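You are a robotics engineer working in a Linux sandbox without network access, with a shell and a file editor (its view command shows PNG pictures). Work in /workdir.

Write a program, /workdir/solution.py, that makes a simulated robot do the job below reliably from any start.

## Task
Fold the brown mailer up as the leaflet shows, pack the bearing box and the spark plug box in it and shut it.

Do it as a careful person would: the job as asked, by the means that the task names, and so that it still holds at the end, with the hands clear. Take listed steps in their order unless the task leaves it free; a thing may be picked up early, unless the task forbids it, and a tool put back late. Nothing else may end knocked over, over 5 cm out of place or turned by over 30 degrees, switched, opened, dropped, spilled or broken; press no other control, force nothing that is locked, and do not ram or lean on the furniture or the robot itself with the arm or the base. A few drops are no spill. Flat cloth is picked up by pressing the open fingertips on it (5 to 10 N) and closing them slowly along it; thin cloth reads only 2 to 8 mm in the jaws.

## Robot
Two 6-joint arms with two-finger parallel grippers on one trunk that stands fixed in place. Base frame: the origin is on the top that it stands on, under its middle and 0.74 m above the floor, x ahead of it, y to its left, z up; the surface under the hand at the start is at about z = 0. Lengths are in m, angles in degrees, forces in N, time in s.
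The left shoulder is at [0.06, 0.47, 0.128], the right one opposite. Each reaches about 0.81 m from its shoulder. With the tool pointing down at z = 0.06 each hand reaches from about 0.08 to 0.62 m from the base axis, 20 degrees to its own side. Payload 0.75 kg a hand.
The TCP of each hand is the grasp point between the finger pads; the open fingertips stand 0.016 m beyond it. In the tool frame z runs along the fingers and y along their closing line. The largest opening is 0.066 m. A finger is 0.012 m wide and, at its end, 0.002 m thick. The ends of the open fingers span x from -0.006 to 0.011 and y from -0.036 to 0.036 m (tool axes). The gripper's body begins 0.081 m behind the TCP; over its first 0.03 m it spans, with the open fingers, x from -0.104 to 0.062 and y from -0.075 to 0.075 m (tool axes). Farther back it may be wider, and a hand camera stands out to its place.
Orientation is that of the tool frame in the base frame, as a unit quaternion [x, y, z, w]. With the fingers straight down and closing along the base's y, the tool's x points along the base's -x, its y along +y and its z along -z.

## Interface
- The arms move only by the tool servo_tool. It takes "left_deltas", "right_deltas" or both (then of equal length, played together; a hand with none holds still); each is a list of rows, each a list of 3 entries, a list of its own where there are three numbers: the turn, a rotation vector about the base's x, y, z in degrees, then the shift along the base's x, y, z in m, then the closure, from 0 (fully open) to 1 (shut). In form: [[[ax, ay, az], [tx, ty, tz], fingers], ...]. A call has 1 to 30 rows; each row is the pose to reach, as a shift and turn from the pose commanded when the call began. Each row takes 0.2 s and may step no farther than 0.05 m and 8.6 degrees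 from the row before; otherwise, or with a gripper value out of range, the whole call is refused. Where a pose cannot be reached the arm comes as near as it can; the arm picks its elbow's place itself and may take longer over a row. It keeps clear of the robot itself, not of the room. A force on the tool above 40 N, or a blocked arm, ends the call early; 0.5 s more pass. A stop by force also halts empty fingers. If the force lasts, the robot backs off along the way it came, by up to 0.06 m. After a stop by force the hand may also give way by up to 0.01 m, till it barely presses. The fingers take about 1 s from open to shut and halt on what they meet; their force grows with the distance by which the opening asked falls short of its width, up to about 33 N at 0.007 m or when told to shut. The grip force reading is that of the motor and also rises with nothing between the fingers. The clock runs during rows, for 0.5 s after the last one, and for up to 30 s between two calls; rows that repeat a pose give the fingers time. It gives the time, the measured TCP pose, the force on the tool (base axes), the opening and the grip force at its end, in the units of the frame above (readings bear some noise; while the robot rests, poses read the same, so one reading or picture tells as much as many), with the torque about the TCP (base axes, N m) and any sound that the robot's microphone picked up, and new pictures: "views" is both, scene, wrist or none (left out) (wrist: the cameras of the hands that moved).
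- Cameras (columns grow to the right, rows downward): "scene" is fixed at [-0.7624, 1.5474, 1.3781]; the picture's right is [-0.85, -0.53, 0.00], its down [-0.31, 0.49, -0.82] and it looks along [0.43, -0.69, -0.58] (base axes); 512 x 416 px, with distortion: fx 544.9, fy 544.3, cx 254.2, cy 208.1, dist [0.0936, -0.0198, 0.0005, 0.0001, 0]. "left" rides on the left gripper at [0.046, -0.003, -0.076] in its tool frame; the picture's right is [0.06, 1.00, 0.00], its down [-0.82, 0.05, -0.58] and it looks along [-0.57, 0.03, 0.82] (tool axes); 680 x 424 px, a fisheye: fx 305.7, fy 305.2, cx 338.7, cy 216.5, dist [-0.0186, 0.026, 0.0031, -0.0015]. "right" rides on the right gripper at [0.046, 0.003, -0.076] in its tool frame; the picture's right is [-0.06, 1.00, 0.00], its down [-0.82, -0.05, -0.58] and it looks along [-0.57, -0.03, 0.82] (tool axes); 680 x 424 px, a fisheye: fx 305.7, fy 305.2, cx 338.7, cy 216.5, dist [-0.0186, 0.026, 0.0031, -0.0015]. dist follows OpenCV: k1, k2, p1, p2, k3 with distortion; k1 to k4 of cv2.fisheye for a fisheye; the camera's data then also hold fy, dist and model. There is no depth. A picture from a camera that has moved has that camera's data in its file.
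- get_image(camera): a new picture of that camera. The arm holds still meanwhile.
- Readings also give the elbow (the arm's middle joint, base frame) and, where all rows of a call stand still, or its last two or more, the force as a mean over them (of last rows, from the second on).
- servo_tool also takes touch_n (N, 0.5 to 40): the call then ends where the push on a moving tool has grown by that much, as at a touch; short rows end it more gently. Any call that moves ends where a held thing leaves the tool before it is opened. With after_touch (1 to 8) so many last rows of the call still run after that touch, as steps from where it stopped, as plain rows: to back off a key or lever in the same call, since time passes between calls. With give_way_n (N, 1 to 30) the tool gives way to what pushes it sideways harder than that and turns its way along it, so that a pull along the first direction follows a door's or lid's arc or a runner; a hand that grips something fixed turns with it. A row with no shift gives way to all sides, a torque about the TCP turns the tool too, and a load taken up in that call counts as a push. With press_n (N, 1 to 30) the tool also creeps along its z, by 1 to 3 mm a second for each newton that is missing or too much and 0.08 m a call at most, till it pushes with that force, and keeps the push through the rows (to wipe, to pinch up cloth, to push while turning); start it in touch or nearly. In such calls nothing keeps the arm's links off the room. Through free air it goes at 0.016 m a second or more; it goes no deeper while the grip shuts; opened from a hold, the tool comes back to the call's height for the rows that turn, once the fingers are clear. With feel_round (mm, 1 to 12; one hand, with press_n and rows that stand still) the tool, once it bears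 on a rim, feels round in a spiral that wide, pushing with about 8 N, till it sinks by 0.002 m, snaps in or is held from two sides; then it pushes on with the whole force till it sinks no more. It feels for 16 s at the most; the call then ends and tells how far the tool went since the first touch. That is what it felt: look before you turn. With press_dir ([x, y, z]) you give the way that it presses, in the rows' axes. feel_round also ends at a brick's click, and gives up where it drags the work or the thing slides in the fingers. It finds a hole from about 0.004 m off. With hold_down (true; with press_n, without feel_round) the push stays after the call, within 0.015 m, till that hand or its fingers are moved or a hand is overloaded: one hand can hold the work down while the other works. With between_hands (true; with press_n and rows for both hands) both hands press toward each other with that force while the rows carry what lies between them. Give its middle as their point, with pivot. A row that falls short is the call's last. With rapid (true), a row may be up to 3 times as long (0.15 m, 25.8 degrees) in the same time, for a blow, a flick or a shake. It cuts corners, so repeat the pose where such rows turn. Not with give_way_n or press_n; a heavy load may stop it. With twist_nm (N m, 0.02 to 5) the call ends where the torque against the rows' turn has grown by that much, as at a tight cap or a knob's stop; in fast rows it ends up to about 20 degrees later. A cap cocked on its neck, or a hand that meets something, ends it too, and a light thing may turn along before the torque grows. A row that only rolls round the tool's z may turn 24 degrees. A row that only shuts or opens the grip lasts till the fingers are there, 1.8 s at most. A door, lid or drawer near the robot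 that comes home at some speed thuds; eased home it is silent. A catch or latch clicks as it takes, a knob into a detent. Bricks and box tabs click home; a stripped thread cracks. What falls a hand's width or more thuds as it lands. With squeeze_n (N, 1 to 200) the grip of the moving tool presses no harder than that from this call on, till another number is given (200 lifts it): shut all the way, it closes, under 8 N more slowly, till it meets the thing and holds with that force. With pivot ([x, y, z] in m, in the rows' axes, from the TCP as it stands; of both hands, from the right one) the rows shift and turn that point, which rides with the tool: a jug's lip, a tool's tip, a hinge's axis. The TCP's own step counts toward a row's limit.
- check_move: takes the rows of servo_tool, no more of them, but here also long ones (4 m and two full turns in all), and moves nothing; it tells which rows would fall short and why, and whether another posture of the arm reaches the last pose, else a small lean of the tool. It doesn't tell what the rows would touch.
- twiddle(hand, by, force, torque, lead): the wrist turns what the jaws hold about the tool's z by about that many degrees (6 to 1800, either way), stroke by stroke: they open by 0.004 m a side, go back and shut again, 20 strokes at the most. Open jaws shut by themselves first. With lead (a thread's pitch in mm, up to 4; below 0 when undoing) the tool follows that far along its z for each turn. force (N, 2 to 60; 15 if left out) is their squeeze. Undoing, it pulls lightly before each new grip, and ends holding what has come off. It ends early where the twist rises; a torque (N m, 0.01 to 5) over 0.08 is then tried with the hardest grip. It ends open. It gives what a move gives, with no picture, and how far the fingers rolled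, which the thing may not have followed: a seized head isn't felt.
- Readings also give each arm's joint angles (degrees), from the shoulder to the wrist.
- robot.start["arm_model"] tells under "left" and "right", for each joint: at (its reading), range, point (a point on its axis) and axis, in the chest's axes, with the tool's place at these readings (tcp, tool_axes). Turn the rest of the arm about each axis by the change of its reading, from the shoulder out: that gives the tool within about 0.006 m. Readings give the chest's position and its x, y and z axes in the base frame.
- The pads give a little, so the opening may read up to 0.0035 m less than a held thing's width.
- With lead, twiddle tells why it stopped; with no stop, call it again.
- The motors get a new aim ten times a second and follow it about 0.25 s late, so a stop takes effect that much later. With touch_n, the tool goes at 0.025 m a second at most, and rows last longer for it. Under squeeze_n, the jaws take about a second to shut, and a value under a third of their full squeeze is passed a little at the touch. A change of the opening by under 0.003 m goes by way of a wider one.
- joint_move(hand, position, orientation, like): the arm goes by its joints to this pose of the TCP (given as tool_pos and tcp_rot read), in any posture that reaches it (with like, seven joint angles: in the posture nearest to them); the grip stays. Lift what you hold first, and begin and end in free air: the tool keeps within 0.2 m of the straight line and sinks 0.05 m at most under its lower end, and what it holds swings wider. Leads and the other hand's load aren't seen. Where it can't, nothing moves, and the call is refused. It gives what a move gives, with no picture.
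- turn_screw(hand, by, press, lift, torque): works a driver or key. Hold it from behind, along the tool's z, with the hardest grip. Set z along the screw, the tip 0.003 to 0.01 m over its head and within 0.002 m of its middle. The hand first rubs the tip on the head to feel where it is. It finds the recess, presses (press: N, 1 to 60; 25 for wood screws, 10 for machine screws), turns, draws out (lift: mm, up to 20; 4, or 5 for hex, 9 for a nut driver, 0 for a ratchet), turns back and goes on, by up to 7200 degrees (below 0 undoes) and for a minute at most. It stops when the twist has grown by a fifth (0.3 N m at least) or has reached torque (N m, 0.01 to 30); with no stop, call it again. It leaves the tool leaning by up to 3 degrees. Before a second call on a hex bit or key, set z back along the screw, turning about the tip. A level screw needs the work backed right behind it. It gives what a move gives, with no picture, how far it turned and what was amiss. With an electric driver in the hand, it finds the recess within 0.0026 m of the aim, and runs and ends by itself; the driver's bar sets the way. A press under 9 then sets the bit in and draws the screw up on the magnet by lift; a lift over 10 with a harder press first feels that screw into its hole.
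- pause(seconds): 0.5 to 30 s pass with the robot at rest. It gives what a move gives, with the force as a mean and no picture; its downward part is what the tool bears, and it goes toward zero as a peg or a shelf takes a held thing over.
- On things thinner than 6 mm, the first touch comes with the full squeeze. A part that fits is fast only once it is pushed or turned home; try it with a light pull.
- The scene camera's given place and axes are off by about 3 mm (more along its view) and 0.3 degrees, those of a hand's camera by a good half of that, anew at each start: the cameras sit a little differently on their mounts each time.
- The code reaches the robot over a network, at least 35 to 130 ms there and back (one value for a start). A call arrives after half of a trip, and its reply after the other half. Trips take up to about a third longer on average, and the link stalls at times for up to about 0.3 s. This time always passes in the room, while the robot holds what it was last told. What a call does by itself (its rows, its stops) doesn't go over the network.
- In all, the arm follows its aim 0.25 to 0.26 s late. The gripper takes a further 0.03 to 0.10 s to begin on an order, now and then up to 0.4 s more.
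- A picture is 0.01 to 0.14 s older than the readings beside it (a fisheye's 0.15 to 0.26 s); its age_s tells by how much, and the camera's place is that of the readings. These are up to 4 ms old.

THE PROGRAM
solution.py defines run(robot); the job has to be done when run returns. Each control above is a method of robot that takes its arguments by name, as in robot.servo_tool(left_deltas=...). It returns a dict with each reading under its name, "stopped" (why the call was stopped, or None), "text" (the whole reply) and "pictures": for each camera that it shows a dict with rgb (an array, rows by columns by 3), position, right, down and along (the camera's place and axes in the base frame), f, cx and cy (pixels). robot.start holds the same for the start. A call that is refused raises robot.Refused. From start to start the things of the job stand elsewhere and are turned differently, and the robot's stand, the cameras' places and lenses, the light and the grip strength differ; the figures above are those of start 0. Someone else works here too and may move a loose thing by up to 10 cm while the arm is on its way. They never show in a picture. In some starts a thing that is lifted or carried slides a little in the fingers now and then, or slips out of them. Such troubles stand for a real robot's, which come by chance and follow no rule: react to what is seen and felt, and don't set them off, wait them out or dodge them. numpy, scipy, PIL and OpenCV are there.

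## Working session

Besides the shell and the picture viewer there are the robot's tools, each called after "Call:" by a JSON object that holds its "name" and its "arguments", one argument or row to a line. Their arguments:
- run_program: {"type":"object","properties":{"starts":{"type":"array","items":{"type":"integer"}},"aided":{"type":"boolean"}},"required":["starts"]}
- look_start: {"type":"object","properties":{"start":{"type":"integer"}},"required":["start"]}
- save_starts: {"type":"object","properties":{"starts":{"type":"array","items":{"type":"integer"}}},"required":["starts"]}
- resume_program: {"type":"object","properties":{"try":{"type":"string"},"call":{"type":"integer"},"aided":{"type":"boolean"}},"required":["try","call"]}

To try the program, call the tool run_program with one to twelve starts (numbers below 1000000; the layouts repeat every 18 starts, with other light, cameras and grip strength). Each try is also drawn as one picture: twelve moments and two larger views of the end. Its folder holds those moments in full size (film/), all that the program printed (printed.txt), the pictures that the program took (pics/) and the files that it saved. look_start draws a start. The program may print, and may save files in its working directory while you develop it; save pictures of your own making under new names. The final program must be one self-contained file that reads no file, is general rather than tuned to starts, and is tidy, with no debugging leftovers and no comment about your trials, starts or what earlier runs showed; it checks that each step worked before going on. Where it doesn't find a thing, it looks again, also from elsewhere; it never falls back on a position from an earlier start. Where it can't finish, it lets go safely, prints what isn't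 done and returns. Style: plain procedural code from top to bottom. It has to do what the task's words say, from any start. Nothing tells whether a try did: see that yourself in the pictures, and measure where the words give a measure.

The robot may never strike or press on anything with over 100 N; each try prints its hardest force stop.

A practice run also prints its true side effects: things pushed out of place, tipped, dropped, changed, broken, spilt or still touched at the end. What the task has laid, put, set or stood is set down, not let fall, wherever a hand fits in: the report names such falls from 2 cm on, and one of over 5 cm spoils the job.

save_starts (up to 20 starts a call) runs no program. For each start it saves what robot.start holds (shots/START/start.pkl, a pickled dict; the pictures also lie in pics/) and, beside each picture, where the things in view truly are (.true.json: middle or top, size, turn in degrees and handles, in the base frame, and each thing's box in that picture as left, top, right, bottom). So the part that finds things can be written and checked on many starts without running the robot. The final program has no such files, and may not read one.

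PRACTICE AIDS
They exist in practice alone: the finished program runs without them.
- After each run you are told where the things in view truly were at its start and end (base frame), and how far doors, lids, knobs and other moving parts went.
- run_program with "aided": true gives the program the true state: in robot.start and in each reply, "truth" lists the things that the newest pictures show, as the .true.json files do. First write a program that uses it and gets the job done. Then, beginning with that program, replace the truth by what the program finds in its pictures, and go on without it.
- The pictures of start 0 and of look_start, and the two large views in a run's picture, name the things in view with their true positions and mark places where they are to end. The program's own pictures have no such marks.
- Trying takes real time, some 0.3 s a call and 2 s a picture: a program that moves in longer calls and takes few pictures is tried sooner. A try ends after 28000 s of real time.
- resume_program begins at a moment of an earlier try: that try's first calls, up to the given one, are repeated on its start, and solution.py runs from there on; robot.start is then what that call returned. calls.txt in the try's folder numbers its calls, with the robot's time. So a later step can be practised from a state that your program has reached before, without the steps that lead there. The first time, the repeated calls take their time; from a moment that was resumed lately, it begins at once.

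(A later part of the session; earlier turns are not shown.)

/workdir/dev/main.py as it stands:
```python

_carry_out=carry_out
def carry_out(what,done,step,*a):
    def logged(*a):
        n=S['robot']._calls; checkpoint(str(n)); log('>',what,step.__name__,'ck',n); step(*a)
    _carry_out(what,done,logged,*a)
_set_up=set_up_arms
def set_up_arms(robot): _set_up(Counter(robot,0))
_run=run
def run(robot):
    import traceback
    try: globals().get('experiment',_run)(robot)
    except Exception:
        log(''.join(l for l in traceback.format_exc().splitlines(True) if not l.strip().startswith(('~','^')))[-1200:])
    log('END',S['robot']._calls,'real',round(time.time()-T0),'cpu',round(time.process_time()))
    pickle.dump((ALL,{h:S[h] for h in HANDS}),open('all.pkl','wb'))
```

```bash
cd /workdir; ls; wc -l src/*.py; ls dev; cat dev/b.sh
```

```text
__pycache__
dev
old
pics
runs
shots
solution.py
src
start0
view
  303 src/10_motion.py
   50 src/20_mailer.py
  100 src/30_sight.py
  274 src/32_mailer_sight.py
   57 src/33_box_sight.py
   73 src/35_look.py
  156 src/40_hands.py
  576 src/50_job.py
 1589 total
__pycache__
aided.py
avg.png
b.sh
c.py
cal3.pkl
cal_exp.py
cam.py
close_exp.py
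dd.py
devlib.py
dry.py
ed.py
exp.py
fast.py
flat.py
k.py
kin.py
l.sh
main.py
mont.py
off.py
p.sh
rec.py
shut_exp.py
side_exp.py
spy.py
t1.py
t10.py
t11.py
t12.py
t13.py
t14.py
t15.py
t16.py
t17.py
t18.py
t19.py
t2.py
t20.py
t21.py
t22.py
t23.py
t24.py
t25.py
t26.py
t27.py
t28.py
t29.py
t3.py
t30.py
t31.py
t32.py
t33.py
t34.py
t35.py
t36.py
t37.py
t38.py
t39.py
t4.py
t5.py
t6.py
t7.py
t8.py
t9.py
viz.py
#!/bin/bash
# b.sh extra files...
cd /workdir; cat src/*.py dev/devlib.py "$@" dev/main.py > solution.py; python3 -m py_compile solution.py
```

```bash
cd /workdir; cat src/10_motion.py src/20_mailer.py
```

```text
import re
from functools import partial
from itertools import permutations

import numpy as np
import cv2
from scipy.optimize import minimize
from scipy.spatial.transform import Rotation

HANDS = ("left", "right")
JOINTS = [0, 1, 3, 4, 5, 6]                    # the third listed joint is rigid
FRICTION = np.radians([0.1, 0.7, 0.52, 0.2, 0.26, 0.2])      # half width of each joint's dead band
SOFTNESS = np.radians([0.37, 0.33, 0.23, 0.65, 0.65, 0.65])    # how far each joint gives for 1 N m
SAG = 0.35                                     # the share of its weight that an arm leaves to its joints' springs
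OPEN_WIDTH = 0.066
TIP = 0.016                                    # fingertips beyond the TCP
X, Y, Z = np.eye(3)

S = {}                                         # what is known of the robot and the mailer


class Failed(Exception):
    """A step of the job could not be done."""


# ---------------------------------------------------------------- geometry

def unit(v):
    v = np.asarray(v, float)
    return v / np.linalg.norm(v)


def turn(vector):
    return cv2.Rodrigues(np.asarray(vector, float))[0]


def turn_vector(R):
    return Rotation.from_matrix(R).as_rotvec()


def frame(R=np.eye(3), p=(0, 0, 0)):
    T = np.eye(4)
    T[:3, :3], T[:3, 3] = R, p
    return T


def inverse(T):
    return frame(T[:3, :3].T, -T[:3, :3].T @ T[:3, 3])


def apply(T, points):
    return np.asarray(points, float) @ T[:3, :3].T + T[:3, 3]


def hinge(axis, point, angle):
    R = turn(np.asarray(axis) * angle)
    return frame(R, point - R @ point)


def nudge(six):
    return frame(turn(six[:3]), six[3:])


def blend(A, B, t):
    """The pose part of the way from A to B, with the fingertips on a straight line."""
    R = turn(turn_vector(B[:3, :3] @ A[:3, :3].T) * t) @ A[:3, :3]
    tip = (1 - t) * apply(A, Z * TIP) + t * apply(B, Z * TIP)
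    return frame(R, tip - R @ Z * TIP)


# ---------------------------------------------------------------- the arms

def forward(arm, q):
    """The tool's pose at joint angles q, and the joints' points and axes."""
    T, points, axes = np.eye(4), [], []
    for axis, point, angle in zip(arm["axes"], arm["points"], q - arm["at"]):
        points.append(apply(T, point))
        axes.append(T[:3, :3] @ axis)
        T = T @ hinge(axis, point, angle)
    return T @ arm["tool"], np.array(points), np.array(axes)


def jacobian(T, points, axes):
    return np.vstack([np.cross(axes, T[:3, 3] - points).T, axes.T])


def weight_torques(T, points, axes):
    torques = np.zeros(6)
    for mass, place, count in ((0.8, 0.33 * points[1] + 0.67 * points[2], 2),
                               (0.75, 0.45 * points[2] + 0.55 * points[4], 3), (0.8, apply(T, -0.11 * Z), 6)):
        torques[:count] += (np.cross(axes, place - points) @ Z)[:count] * -9.81 * mass
    return torques


def solve_joints(arm, goal, q, calm=0.0):
    """Joint angles near q for the pose goal, and by how much (m) they miss it.
    With calm, the tool leans a little off rather than spin the forearm where the wrist is straight."""
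    weight, begin = np.array([1, 1, 1, 0.1, 0.1, 0.1]), q
    stay = np.diag([0, 0, 0, calm, 0, 0]) ** 2
    tip = frame(p=Z * TIP)
    for _ in range(40):
        T, points, axes = forward(arm, q)
        T = T @ tip
        error = np.r_[(goal @ tip)[:3, 3] - T[:3, 3], turn_vector(goal[:3, :3] @ T[:3, :3].T)] * weight
        J = jacobian(T, points, axes) * weight[:, None]
        step = np.linalg.solve(J.T @ J + stay + 1e-6 * np.eye(6), J.T @ error + stay @ (begin - q))
        if np.abs(step).max() < 2e-5:
            break
        q = np.clip(q + step * min(1, 0.3 / np.abs(step).max()), *arm["limits"])
    return q, max(np.linalg.norm(error[:3]), np.linalg.norm(error[3:]) / 4)


def read_pose(reply, hand):
    return frame(Rotation.from_quat(reply[hand + "_tcp_rot"]).as_matrix(), reply[hand + "_tool_pos"])


def camera_pose(picture):
    axes = np.column_stack([picture["right"], picture["down"], picture["along"]])
    return frame(Rotation.from_matrix(axes).as_matrix(), picture["position"])


def note_reading(reply):
    """Keep each arm's joint angles, and in free air the aim that they lag behind, which the force tells."""
    S["clicks"] = S.get("clicks", 0) + str(reply.get("heard")).count("click")
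    S["reply"] = reply
    for hand in HANDS:
        arm = S[hand]
        q = np.radians(reply[hand + "_joint angles"])[JOINTS]
        arm["q"] = q = (q + solve_joints(arm, read_pose(reply, hand), q)[0]) / 2
        T, points, axes = forward(arm, q)
        torques = np.cross(axes, points[4] - points) @ reply[hand + "_contact_force"]
        torques[3:] = axes[3:] @ reply[hand + "_wrist_torque"]
        if not arm["touching"] and (np.abs(SOFTNESS * torques)[1:3] < 1.6 * FRICTION[1:3]).all():
            arm["readings"] += 1
            seen = q - SOFTNESS * (torques + SAG * weight_torques(T, points, axes))
            arm["aim"] = arm["aim"] + (seen - arm["aim"]) / min(arm["readings"], 7)
        arm["opening"] = reply[hand + "_opening"]


def set_up_arms(robot):
    S["robot"] = robot
    chest = np.array(robot.start["chest position"])
    for hand in HANDS:
        model = robot.start["arm_model"][hand]
        tool = Rotation.from_matrix(np.array(model["tool_axes"]).T).as_matrix()
        limits = np.radians(model["range"])[JOINTS]
        limits[1, 0] = np.radians(-30)          # farther back the elbow may meet a wall
        picture = robot.start["pictures"][hand]
        S[hand] = dict(mount=inverse(read_pose(robot.start, hand)) @ camera_pose(picture),
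                       at=np.radians(model["at"])[JOINTS], points=np.array(model["point"])[JOINTS] + chest,
                       axes=np.array([unit(model["axis"][j]) for j in JOINTS]),
                       tool=frame(tool, model["tcp"] + chest), limits=(limits[:, 0] + 0.02, limits[:, 1] - 0.02),
                       offset=np.zeros(6), asked=OPEN_WIDTH, touching=False, readings=0, balance=balance_for(picture["rgb"]),
                       aim=np.radians(model["at"])[JOINTS])
    note_reading(robot.start)
    for hand in HANDS:
        start_afresh(hand)


def where(hand):
    """The tool's true pose: the read joint angles with their calibrated offsets."""
    arm = S[hand]
    return forward(arm, arm["q"] + arm["offset"])[0]


def start_afresh(hand):
    S[hand].update(goal=where(hand), force=np.zeros(3), wanted=S[hand]["q"], sprung=np.zeros(6))


def closure_for(opening):
    return float(np.clip(1 - opening / OPEN_WIDTH, 0, 1))


def plan_rows(hand, path):
    """Joint aims that bring the fingertips along a path of (pose, force that they exert).
    The aims lead by the joints' dead bands and by as much as the joints give under the force."""
    arm = S[hand]
    q, sprung, lead, aims = arm["wanted"], arm["sprung"], np.zeros(6), []
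    for pose, force, _ in path:
        before = q + sprung
        true_q, short = solve_joints(arm, pose, q + arm["offset"], calm=0.015)
        if short > 0.004:
            raise Failed(f"the {hand} hand cannot reach {pose[:3, 3].round(3)}")
        T, points, axes = forward(arm, true_q)
        sag = SOFTNESS * SAG * weight_torques(T, points, axes)
        q, sprung = true_q - arm["offset"], SOFTNESS * (np.cross(axes, apply(pose, Z * TIP) - points) @ force)
        pace = np.clip((q + sprung - before) / 0.0012, -1, 1)
        lead += np.abs(pace) * (np.sign(pace) * FRICTION - lead)
        aims.append(q + sprung - sag + lead)
    return aims + [aims[-1], aims[-1] - lead], dict(goal=pose, force=force, wanted=q, sprung=sprung)


def take_up_again(moved):
    """A stop makes both arms slack. Start from where they are, and let a hand that held the work press again."""
    holds = {hand: (S[hand]["goal"], S[hand]["force"]) for hand in HANDS if hand not in moved and S[hand]["force"].any()}
    for hand in HANDS:
        S[hand].update(aim=S[hand]["q"], readings=0)
        start_afresh(hand)
    for hand, hold in holds.items():
        move(hand, hold)


def play(paths, carrying=False, rest=0, **options):
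    """Play the path of each hand in paths, one row for each of its points.
    Card that slides out from between the fingers stops a call; unless a thing is carried, the path goes on."""
    plans = {hand: plan_rows(hand, path) for hand, path in paths.items()}
    count = max(len(aims) for aims, _ in plans.values()) + rest
    for part in np.array_split(np.arange(count), int(np.ceil(count / 30))):
        rows = {}
        for hand, (aims, _) in plans.items():
            arm, path = S[hand], paths[hand]
            begin = forward(arm, arm["aim"])[0]
            rows[hand + "_deltas"] = []
            for k in part:
                opening = path[min(k, len(path) - 1)][2]
                if abs(opening - arm["asked"]) > 0.0032 or k >= len(path) - 1:
                    arm["asked"] = opening
                T = forward(arm, aims[min(k, len(aims) - 1)])[0]
                rows[hand + "_deltas"].append([np.degrees(turn_vector(T[:3, :3] @ begin[:3, :3].T)).tolist(),
                                               (T[:3, 3] - begin[:3, 3]).tolist(), closure_for(arm["asked"])])
            arm["aim"] = aims[min(part[-1], len(aims) - 1)]
            arm["touching"] = carrying or path[min(part[-1], len(path) - 1)][1].any()
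        reply = S["robot"].servo_tool(**rows, **{"views": "none", **options})
        note_reading(reply)
        trouble = reply["stopped"] or next((f"{key}: {reply[key]}" for key in reply if "out of reach" in key), None)
        if trouble:
            take_up_again(paths)
            if "left the tool" not in trouble or carrying:
                raise Failed(trouble)
            done = part[0] + int(re.search(r"row (\d+)", trouble).group(1))
            remains = {hand: fill(hand, path[min(done, len(path) - 1):], 0.025) for hand, path in paths.items()}
            return play(remains, rest=rest, **options)
    for hand, (_, end) in plans.items():
        S[hand].update(end)


def fill(hand, stops, step, opening=None):
    """A path through stops, spaced by about step (m) or a matching turn.
    A stop is a pose, with the force that the fingertips exert there and the opening if these are given."""
    last, path = (S[hand]["goal"], S[hand]["force"], S[hand]["asked"] if opening is None else opening), []
    for stop in stops:
        stop = stop if isinstance(stop, tuple) else (stop, np.zeros(3))
        stop = (*stop, last[2])[:3]
        shift = np.linalg.norm(apply(stop[0], Z * TIP) - apply(last[0], Z * TIP))
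        angle = np.degrees(np.linalg.norm(turn_vector(stop[0][:3, :3] @ last[0][:3, :3].T)))
        count = int(max(shift / step, angle / min(6.0, 2 + 300 * step), np.linalg.norm(stop[1] - last[1]) / 3) + 0.999) or 1
        path += [(blend(last[0], stop[0], t), last[1] * (1 - t) + stop[1] * t, last[2] * (1 - t) + stop[2] * t)
                 for t in np.arange(1, count + 1) / count]
        last = stop
    return path


def move(hand, *stops, step=0.025, opening=None, **options):
    play({hand: fill(hand, stops, step, opening)}, **options)


def posture(hand, pose):
    """The true joint angles for a pose with the elbow and the wrist bent the usual way."""
    arm = S[hand]
    bearing = (pose[:3, 3] - arm["points"][0])[:2]
    home = (arm["tool"][:3, 3] - arm["points"][0])[:2]
    swing = (np.arctan2(*bearing[::-1]) - np.arctan2(*home[::-1])) * arm["axes"][0][2] + arm["at"][0]
    found = [solve_joints(arm, pose, np.array([swing, 0.3, 1.9, 0, 0.8, roll])) for roll in (0, -2.1, 2.1)]
    return min(found, key=lambda option: option[1] + 0.002 * (option[0][4] < 0) + 1e-4 * abs(option[0][3]))


def route(hand, pose, opening=None):
    """A path to a pose through free air, on which every joint turns evenly."""
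    arm = S[hand]
    begin, (end, short) = arm["wanted"] + arm["offset"], posture(hand, pose)
    if short > 0.002:
        raise Failed(f"the {hand} hand cannot reach {pose[:3, 3].round(3)}")
    ways = np.linspace(begin, end, int(np.abs(end - begin).max() / 0.07) + 2)
    return fill(hand, [forward(arm, q)[0] for q in ways[1:]], 0.04, opening)


def travel(hand, pose, opening=None, **options):
    play({hand: route(hand, pose, opening)}, **options)


def wait(seconds):
    note_reading(S["robot"].pause(seconds=seconds))


def miss(hand):
    """Where the fingertips are, from where they should be."""
    return apply(where(hand), Z * TIP) - apply(S[hand]["goal"], Z * TIP)


def settle(hand, **options):
    for _ in range(2):
        if np.linalg.norm(miss(hand)) < 0.0015:
            break
        S[hand]["wanted"] = S[hand]["q"]
        move(hand, S[hand]["goal"], **options)


def tool_pose(point, along, camera_side, grasp=(0, 0, TIP)):
    """The tool pointing along, its camera toward camera_side, and its point grasp at point."""
    z = unit(along)
    x = unit(camera_side - z * np.dot(camera_side, z))
    R = np.column_stack([x, np.cross(z, x), z])
    return frame(R, point - R @ grasp)


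# ---------------------------------------------------------------- the mailer's shape
# Mailer frame (mm): origin under the middle of the base, u (x) to its right, v (y) toward the lid.

CARD = 3.0
MIDDLE = np.array([0, 0.04, 0])                # of the flat blank, in m
SIDE = {"left": -1, "right": 1}


def mirrored(half):
    return half + [(-u, v) for u, v in half[::-1] if u]


def list_panels():
    """name: (parent, a point on the crease, the way out from the crease, outline when flat)."""
    panels = {
        "base": (None, (0, 0), (1, 0), mirrored([(93.3, -56.5), (93.3, 56.5)])),
        "front wall": ("base", (0, -56.5), (0, -1),
                       mirrored([(0, -109.5), (7, -112.5), (10, -119.5), (90, -119.5), (90, -56.5)])),
        "back wall": ("base", (0, 56.5), (0, 1), mirrored([(90, 56.5), (90, 119.6)])),
        "lid": ("back wall", (0, 119.6), (0, 1), mirrored([(82.1, 119.6), (82.1, 229.2)])),
        "tuck flap": ("lid", (0, 229.2), (0, 1),
                      mirrored([(77.5, 229.2), (77.5, 266), (75, 276), (68, 283), (58, 285.8)]))}
    ear = [(90, 59.5), (142.5, 60), (142.5, 101), (115.5, 116), (90, 117.5)]
    wing = [(82.1, 121), (86, 121), (95, 124), (108, 133), (122, 149), (136.5, 171), (136.5, 203), (82.1, 222)]
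    inner = [(163.2, 54), (224.5, 51), (224.5, 41), (227, 39), (227, 21), (224.5, 19)]
    for side, s in SIDE.items():
        for name, parent, crease, outline in (
                ("front ear", "front wall", 90, [(u, -v) for u, v in ear]),
                ("back ear", "back wall", 90, ear),
                ("lid wing", "lid", 82.1, wing),
                ("outer wall", "base", 93.3, [(93.3, -58), (156.3, -58), (156.3, 58), (93.3, 58)]),
                ("wall top", side + " outer wall", 156.3, [(156.3, -55), (163.2, -54), (163.2, 54), (156.3, 55)]),
                ("inner wall", side + " wall top", 163.2, [(u, -v) for u, v in inner] + inner[::-1])):
            panels[side + " " + name] = (parent, (s * crease, 0), (s, 0), [(s * u, v) for u, v in outline][::s])
    return panels


PANELS = list_panels()


def panel_frames(angles):
    """For each panel, the move (mm) from its place in the flat blank to its place at these angles (degrees)."""
    frames = {}
    for name, (parent, point, out, _) in PANELS.items():
        axis = np.array([out[1], -out[0], 0.0])
        bend = hinge(axis, np.array([*point, CARD / 2]), np.radians(angles.get(name, 0)))
        frames[name] = frames[parent] @ bend if parent else np.eye(4)
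    return frames
```

```bash
cd /workdir; cat src/50_job.py | head -420
```

```text
# ---------------------------------------------------------------- moving the blank

SPOTS = [("inner wall", 175, 0), ("inner wall", 205, 0), ("back ear", 118, 85), ("front ear", 118, -85),
         ("lid wing", 108, 180), ("tuck flap", 40, 258), ("front wall", 45, -92)]


def flat_spots():
    """Spots (m) to press on, where card still lies on the bench."""
    frames = panel_frames(S["angles"])
    spots = np.array([apply(frames[flap if flap in frames else f"{hand} {flap}"], (u * SIDE[hand], v, 0))
                      for flap, u, v in SPOTS for hand in HANDS])
    return spots[spots[:, 2] < 8] * (0.001, 0.001, 0)


def facing_away(x, y):
    """The mailer at this place with its lid away from the robot."""
    return frame(turn(-Z * np.pi / 2), (x, y, 0))


def off_by(goal):
    return (np.linalg.norm(apply(goal, MIDDLE) - apply(S["M"], MIDDLE)),
            turn_vector(goal[:3, :3] @ S["M"][:3, :3].T)[2])


def may_press(hand, points):
    """Whether a hand can press at these points, clear of the mast and the other arm."""
    x, y = points[:, 0], -SIDE[hand] * points[:, 1]
    return (y > np.interp(x, (0.17, 0.22), (0.085, -0.07))) & (y < 0.33) & (-0.02 < x) & (x < 0.33) & (np.hypot(x, y) > 0.135)


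def slide_blank(goal):
    """One stroke toward goal, with a fingertip of each hand pressed on the blank."""
    distance, angle = off_by(goal)
    steps = [(t, 0) for t in np.linspace(0, 1, int(distance / 0.008) + 2)]
    steps += [(1, t) for t in np.linspace(0, 1, int(abs(angle) / 0.04) + 2)]
    begin, end = apply(S["M"], MIDDLE), apply(goal, MIDDLE)
    way = []
    for shift, swing in steps:
        R = turn(Z * angle * swing * 1.05) @ S["M"][:3, :3]
        way.append(frame(R, begin + (end - begin) * shift * 1.05 - R @ MIDDLE))
    options = []
    for left, right in permutations(np.array([apply(T, flat_spots()) for T in way]).swapaxes(0, 1), 2):
        fine = may_press("left", left) & may_press("right", right) & (left[:, 1] - right[:, 1] > 0.16)
        options.append(([*fine, False].index(False), -abs(np.linalg.norm(left[0] - right[0]) - 0.34), left, right))
    count, _, *tracks = max(options, key=lambda option: option[:2], default=(0, 0))
    if count < 2:
        raise Failed("the blank lies where the hands cannot move it")
    tracks = dict(zip(HANDS, tracks))

    def over(hand, k, height):
        return tip_at(Z * height, pointing(hand, 12, 0, 100), base=frame(goal[:3, :3], tracks[hand][k]))

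    def go(rows, height, step, force=0):
        play({hand: fill(hand, [(over(hand, k, height), -Z * force) for k in rows], step) for hand in HANDS})

    play({hand: route(hand, over(hand, 0, 60), 0.0) for hand in HANDS})
    go([0], 11, 0.012)
    go([0], CARD, 0.003, 6)
    go(range(count), CARD, 0.02, 6)
    go([count - 1], 15, 0.004)
    go([count - 1], 60, 0.02)
    S["M"] = way[count - 1]
    look()


def place(x, y):
    goal = facing_away(x, y)
    for _ in range(9):
        distance, angle = off_by(goal)
        if distance < 0.015 and abs(angle) < np.radians(5):
            return
        slide_blank(goal)
    raise Failed("the blank does not come to its place")


# ---------------------------------------------------------------- front and back walls, ears

def edge_stop(flap, edge, out, R, follow, angle, beyond, force):
    """The stop at which a finger's end meets a flap's cut edge. The tool turns by this share of the flap's angle."""
    T = panel_frames({flap: angle})[flap]
    R = panel_frames({flap: follow * angle})[flap][:3, :3] @ R
    return pushing(finger_at(apply(T, [*edge, 0] + out * (beyond + 1)), R, out, 0.03), T[:3, :3] @ force)


def prise_up(hand, flap, edge, out, R, follow, angle, push, lift):
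    """Push a finger against a flat flap's cut edge and bend the flap up by friction.
    Each attempt feels for the edge at another height."""
    S["prised"][flap] = attempt = S["prised"].get(flap, -1) + 1
    at = partial(edge_stop, flap, edge, out, R, follow)
    down = -Z * (2, 0, 4, -2)[attempt % 4]
    beside = at(0, 4.5, down)
    travel(hand, raised(beside[0], 70), 0.03)
    move(hand, raised(beside[0], 7), step=0.012)
    settle(hand)
    move(hand, beside, at(0, 0, down - out * 2), at(0, 0, down - out * push), step=0.002)
    move(hand, *[at(a, 0, Z * lift * min(1, a / 16) - out * push) for a in np.linspace(0, angle, 9)], step=0.003, rest=8)


def lift_edge(hand, flap, edge, out, R, follow, angle, push, lift):
    """Bend a flat flap up till a finger fits under its edge."""
    at = partial(edge_stop, flap, edge, out, R, follow)
    for attempt in range(5):
        if apply(flap_frame(flap, {}), [*edge, 0])[2] > 9:
            return
        if attempt == 4:
            raise Failed(f"the {flap} does not lift")
        prise_up(hand, flap, edge, out, R, follow, angle, push, lift)
        move(hand, at(0.7 * angle, 0, Z * lift / 2 - out * push), at(0.45 * angle, 0, -out * push / 2),
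             at(0.45 * angle, 12, np.zeros(3)), step=0.004)
        move(hand, raised(S[hand]["goal"], 50), step=0.015)
        look({flap: 0.35 * angle}, [hand], (*np.multiply(edge, 0.7), 0))


def reach_under(hand, edge, out, R, depth, opening):
    """Slide a finger along the bench to under a lifted edge."""
    def at(beyond, height):
        return finger_at([*edge, height] + out * beyond, R, out, opening)

    travel(hand, at(20, 70), opening)
    move(hand, at(20, 10), step=0.012)
    settle(hand)
    move(hand, at(16, 4), at(-depth, 4), step=0.005)


def start_back_wall():
    """Lift the lid by a corner, so that the blank can go farther out without meeting anything."""
    place(0.11, 0.05)
    hold_down("left", (8, 13, CARD), pointing("left", 19, -27, -88), 17)
    edge, out = (98, 216.5), unit([0.33, 0.944, 0])
    lift_edge("right", "lid", edge, out, facing(out, 15, X), 0.5, 40, 14, 2)
    R, spot = facing(out, 40, X), np.add(edge, -24 * out[:2])

    def at(wall, lid, force):
        return finger_stop("lid", spot, {"back wall": wall, "lid": lid}, R, out, 0.064, force)

    reach_under("right", edge, out, R, 24, 0.064)
    move("right", *[at(wall, 17, 3) for wall in (0, 15, 30, 45, 60, 70)], step=0.006)
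    wait(5)
    move("right", at(50, 13, 1), at(30, 9, 0), step=0.008)
    step_away("right", out - 0.3 * Z, 40)
    move("right", raised(S["right"]["goal"], 60))
    let_go("left")
    look({"back wall": 30, "lid": 14})


def raise_front_wall():
    place(0.21, 0.05)
    hold_down("right", (-26, 21, CARD), pointing("right", 22, 20, 96))
    edge, R = (-65, -119.5), facing(-Y, 38, X)
    lift_edge("left", "front wall", edge, -Y, facing(-Y, 28, X), 0, 48, 16, 5)

    def at(wall, force, depth=18):
        return hook_stop("front wall", edge, -Y, {"front wall": wall}, R, force, depth)

    begin = S["angles"]["front wall"]
    if begin < 30:
        reach_under("left", edge, -Y, R, 18, 0.03)
    else:
        travel("left", backed(at(begin - 15, 0)[0], 60), 0.03)
        move("left", at(begin - 15, 0), step=0.01)
    move("left", *[at(wall, 8) for wall in (40, 65, 90, 120, 150) if wall > begin], step=0.005)
    wait(12)
    move("left", at(120, 4), at(90, 0), at(65, 0), step=0.008)
    move("left", backed(S["left"]["goal"], 70))
    let_go("right")
    look({"front wall": 84})


def raise_back_wall():
    place(0.21, 0.05)
    hold_flat_side("right")
    upright, slanted = pointing("left", 20, 28, 86), pointing("left", 12, 32, 86)

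    def drag(wall, lid, force, behind=8):
        T = flap_frame("lid", {"back wall": wall, "lid": lid})
        way = upright[:, 2] if upright[:, 2] @ T[:3, 2] < 0 else T[:3, :3] @ unit([0.33, -0.944, 0])
        return pushing(tip_at(apply(T, [-104, 215, 0]) + way * 20 + Y * behind, upright, -Y), -Y * force)

    def on_lid(wall, lid, spot, R, force):
        return push_stop("lid", spot, {"back wall": wall, "lid": lid}, R, force)

    def on_wall(wall, force):
        return push_stop("back wall", (0, 110), {"back wall": wall}, slanted, force)

    wall, lid = S["angles"]["back wall"], S["angles"]["lid"]
    begin = drag(wall, lid, 0, 20)
    travel("left", backed(begin[0], 50), 0.0)
    move("left", begin, step=0.01)
    move("left", drag(wall + 2, lid + 8, 2), drag(max(wall + 4, 55), 26, 2), on_lid(80, 26, (-85, 190), upright, 2),
         on_lid(95, 18, (-50, 140), slanted, 3), on_wall(105, 5), on_wall(125, 5), on_wall(150, 7), step=0.007)
    wait(12)
    move("left", on_wall(130, 4), on_wall(110, 2), on_wall(90, 0), on_wall(70, 0), step=0.008)
    move("left", backed(S["left"]["goal"], 70))
    step_away("left", [-1, 0, 0.4], 170)
    let_go("right")
    look({"back wall": 86, "lid": 13})


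def fold_ear(hand, end):
    place(0.25, 0)
    s, ear, wall = SIDE[hand], f"{hand} {end} ear", end + " wall"
    hold_base(other(hand))
    first, last = np.array(((52, 20, 89), (53, -24, 89)) if end == "back" else ((52, -15, 120), (48, 15, 80)))
    begin, spot = S["angles"][ear], (127 * s, 74 if end == "back" else -74)

    def at(angle, force, off=0):
        R = pointing(hand, *first + (last - first) * np.clip((angle + 7) / 160, 0, 1))
        standing = np.interp(angle - begin, (0, 35), (S["angles"][wall], 85))
        return push_stop(ear, spot, {ear: angle, wall: standing}, R, force, off)

    travel(hand, backed(at(begin, 0, 14)[0], 70), 0.0)
    move(hand, at(begin, 0, 14), step=0.012)
    move(hand, *[at(angle, 3) for angle in np.linspace(begin + 7, 151, 11)], step=0.006)
    wait(5)
    move(hand, at(130, 1.5), at(110, 0), at(90, 0), at(72, 0), step=0.008)
    move(hand, backed(S[hand]["goal"], 80))
    let_go(other(hand))
    look({ear: 87, wall: 73})


def erect_wall(hand, end):
    """Folding the ears presses a wall outward: stand it up again."""
    s, wall, inward = SIDE[hand], end + " wall", -Y if end == "back" else Y
    hold_base(other(hand))
    R = pointing(hand, 50, 40, 100) if end == "back" else pointing(hand, 12, -32, -80)
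    begin = min(S["angles"][wall], 75) - 20
    poses = [push_stop(wall, (75 * s, 97 if end == "back" else -100), {wall: a}, R, 0)[0] for a in np.linspace(begin, 93, 4)]
    beside = tip_at((200 * s, 50, 100), pointing(hand, 30, 10, 80))
    approach = [beside, backed(poses[0], 70)] if end == "back" else [backed(poses[0], 70)]
    for pose in approach:
        travel(hand, pose, 0.0)
    move(hand, poses[0], step=0.012)
    move(hand, *poses[1:-1], pushing(poses[-1], inward * 3), step=0.005, rest=15)
    move(hand, *poses[::-1], step=0.008)
    for pose in approach[::-1]:
        travel(hand, pose)
    let_go(other(hand))
    look({wall: 86})


# ---------------------------------------------------------------- side walls

def hold_for_side(holder):
    if S["locked"][holder]:
        hold_wall(holder)
    else:
        hold_base(holder)


def release_for_side(holder):
    if S["locked"][holder]:
        release_wall(holder)
    else:
        let_go(holder)


def raise_side(hand):
    """Prise a flat side up by its edge, which brings the finger under it, and lift it on."""
    s, flap, edge = SIDE[hand], hand + " inner wall", (224.5 * SIDE[hand], 0)
    hold_for_side(other(hand))
    prise_up(hand, flap, edge, s * X, facing(s * X, 15, -Y, 7), -0.45, 50, 15, 4)

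    def at(outer, rest, force):
        return hook_stop(flap, edge, s * X, side_angles(hand, outer, 0.2 * rest, 0.8 * rest), facing(s * X, 38, -Y, 5), force)

    move(hand, at(12, 42, 3), at(30, 52, 3), at(50, 58, 3), at(70, 62, 3), step=0.006)
    wait(4)
    move(hand, at(55, 52, 1), at(40, 42, 0), at(25, 32, 0), step=0.008)
    move(hand, backed(S[hand]["goal"], 50), raised(backed(S[hand]["goal"], 80), 30), step=0.015)
    release_for_side(other(hand))
    look(side_angles(hand, 50, 3, 6))


def roll_side(hand):
    """With the inner of the open fingers, stand the side up and roll it over the ears."""
    s, flap = SIDE[hand], hand + " inner wall"

    def at(u, z, lean, pitch, force):
        return pushing(finger_at((s * u, -15, z), facing(s * X, lean, Y, pitch), -s * X, 0.04), -s * X * force)

    def on(top, inner, depth, force):
        return finger_stop(flap, (s * (163.2 + depth), -15), side_angles(hand, 90, top, inner),
                           facing(s * X, 15, Y, 12), -s * X, 0.04, force, 1)

    travel(hand, at(200, 120, 0, 0, 0)[0], 0.04)
    move(hand, at(200, 80, 0, 0, 0), at(150, 82, 5, 5, 2), at(105, 85, 12, 10, 3), step=0.008)
    for stop in (on(10, 30, 17, 6), on(20, 35, 17, 12), on(40, 35, 17, 13), on(65, 35, 17, 13), on(92, 35, 17, 13)):
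        move(hand, stop, step=0.003)
    wait(3)
    move(hand, on(88, 42, 30, 7), on(88, 50, 38, 6), step=0.003)
    move(hand, (*wall_stop(hand, -15, 25, 12, 0, 15, 0.033, 96), 0.033), step=0.003, rest=2)


def pinch_side(hand):
    """Shut the fingers low on the doubled wall, which draws its inner half upright."""
    def at(z, lean, opening):
        return (*wall_stop(hand, -15, z, 8, 3, lean, opening, 96), opening)

    move(hand, at(21, 8, 0.034), at(14, 0, 0.034), step=0.003)
    for lean, opening in ((-3, 0.026), (-4, 0.02), (-4, 0.015), (-2, 0.011)):
        move(hand, at(14, lean, opening), step=0.003, rest=2)
    move(hand, wall_stop(hand, -15, 14, 8), opening=0.022, rest=3)


def press_tabs_home(hand):
    """Pinch the doubled wall and push it down till both tabs have clicked into their slots."""
    high, low = wall_stop(hand, -15, 30, 8)[0], wall_stop(hand, -15, 26, 8)[0]
    for opening in (0.008, 0.007, 0.006, 0.007, 0.008):
        move(hand, high, step=0.005)
        move(hand, high, opening=opening, rest=4)
        move(hand, pushing(high, -Z * 10), pushing(low, -Z * 18), step=0.001, rest=3)
        move(hand, where(hand), step=0.004)
        move(hand, S[hand]["goal"], opening=0.022, rest=4)
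        if S["clicks"] >= 2:
            break
    move(hand, high, opening=0.045, rest=3)
    move(hand, raised(high, 90), step=0.012)


def lock_side(hand):
    s, holder = SIDE[hand], other(hand)
    bend(hand + " outer wall", 25, raise_side, hand)
    for end in ("front", "back"):
        if S["angles"][end + " wall"] < 83.5:  # else the ears' corners stand in the way
            erect_wall(holder, end)
    hold_for_side(holder)
    S["clicks"] = 0
    roll_side(hand)
    if not S["locked"][holder]:
        let_go(holder, 60)
        step_away(holder, [-s, -0.25, 0.1], 110)
        hold_flat_side(holder)
    pinch_side(hand)
    press_tabs_home(hand)
    release_for_side(holder)
    look(side_angles(hand, 90, 82, 97))
    S["locked"][hand] = S["clicks"] >= 2 and S["angles"][hand + " outer wall"] > 80


# ---------------------------------------------------------------- the two boxes

def box_grasp(T, pitch=12):
    """The grasp of a box that lies at T, with the camera toward the box's x."""
    return tip_at(Z * 4, facing(Y, 0, X, pitch), base=T)


def in_mailer(T):
    return np.abs(apply(inverse(S["M"]), T[:3, 3])[:2] / (0.09, 0.06)).max() < 1


def pick_up(name):
    """Grasp a box where it is seen from close by, and give the hand that has it."""
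    size = BOXES[name]
    for _ in range(4):
        T = S[name]
        hand = HANDS[int(T[1, 3] < 0)]
        camera = S["M"][:3, 1] if in_mailer(T) else S[hand]["points"][0] - T[:3, 3]
        turns = np.radians(np.arange(0, 360, 90 if size[0] == size[1] else 180))
        pose = box_grasp(max((T @ frame(turn(Z * a)) for a in turns), key=lambda T: T[:3, 0] @ camera))
        travel(hand, above(hand, pose, 100), OPEN_WIDTH, rest=1)
        look_at_box(name, hand)
        if np.linalg.norm(S[name][:3, 3] - T[:3, 3]) < 0.002 and abs(S[name][:3, 0] @ T[:3, 1]) < 0.05:
            break
    move(hand, backed(pose, 28), step=0.015, opening=min(size[1] + 0.02, OPEN_WIDTH))
    settle(hand)
    move(hand, pose, step=0.006)
    if miss(hand)[2] > 0.008:
        raise Failed(f"the fingers came down on the {name}")
    move(hand, pose, opening=size[1] - 0.008, rest=5)
    if abs(S[hand]["opening"] - size[1] + 0.001) > 0.004:
        raise Failed(f"the {name} is not between the fingers")
    return hand


def carry(name, goal_for, height):
    """Pick a box up, carry it at this height (mm) and set it down where goal_for puts it for the hand that has it."""
    hand = pick_up(name)
    begin, goal = S[hand]["goal"], goal_for(hand)
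    end = box_grasp(goal)
    move(hand, backed(begin, 16), above(hand, begin, height), step=0.012, carrying=True)
    if in_mailer(goal) and not in_mailer(begin):
        travel(hand, box_grasp(S["M"] @ frame(turn(Z * np.pi / 2), (0.19 * SIDE[hand], -0.03, height / 1000))), carrying=True)
    travel(hand, backed(end, height), carrying=True)
    move(hand, backed(end, 10), step=0.01, carrying=True)
    move(hand, end, (end, -Z * 3), step=0.003, carrying=True)
    move(hand, end, opening=BOXES[name][1] + 0.01, rest=4)
    move(hand, backed(end, 100), step=0.012)
    S[name] = goal
    move(hand, S[hand]["goal"], opening=OPEN_WIDTH, rest=3)
    look_at_box(name, hand)


def out_of_the_way(name):
    x, y, _ = box_corners(name, S[name]).T
    return (np.abs(y) > np.interp(x, (0, 0.08), (0.24, 0.295))).all()


def put_aside(name):
    carry(name, lambda hand: frame(turn(Z * np.pi), (0.21, -0.345 * SIDE[hand], 0)), 16)


def packed(name):
    u, v, _ = 1000 * apply(inverse(S["M"]), box_corners(name, S[name])).T
    return np.abs(u).max() < 76 and v.min() > -47 and v.max() < 60


def pack(name):
    def slot(hand):
        there = [apply(inverse(S["M"]), S[box][:3, 3])[0] for box in BOXES if box != name and packed(box)]
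        u = (-np.sign(there[0]) if there else SIDE[hand]) * (0.048 - BOXES[name][1] / 2)
        return S["M"] @ frame(turn(Z * np.pi / 2), (u, 0.004, CARD / 1000))

    carry(name, slot, 90)
    look()


# ---------------------------------------------------------------- the lid
```

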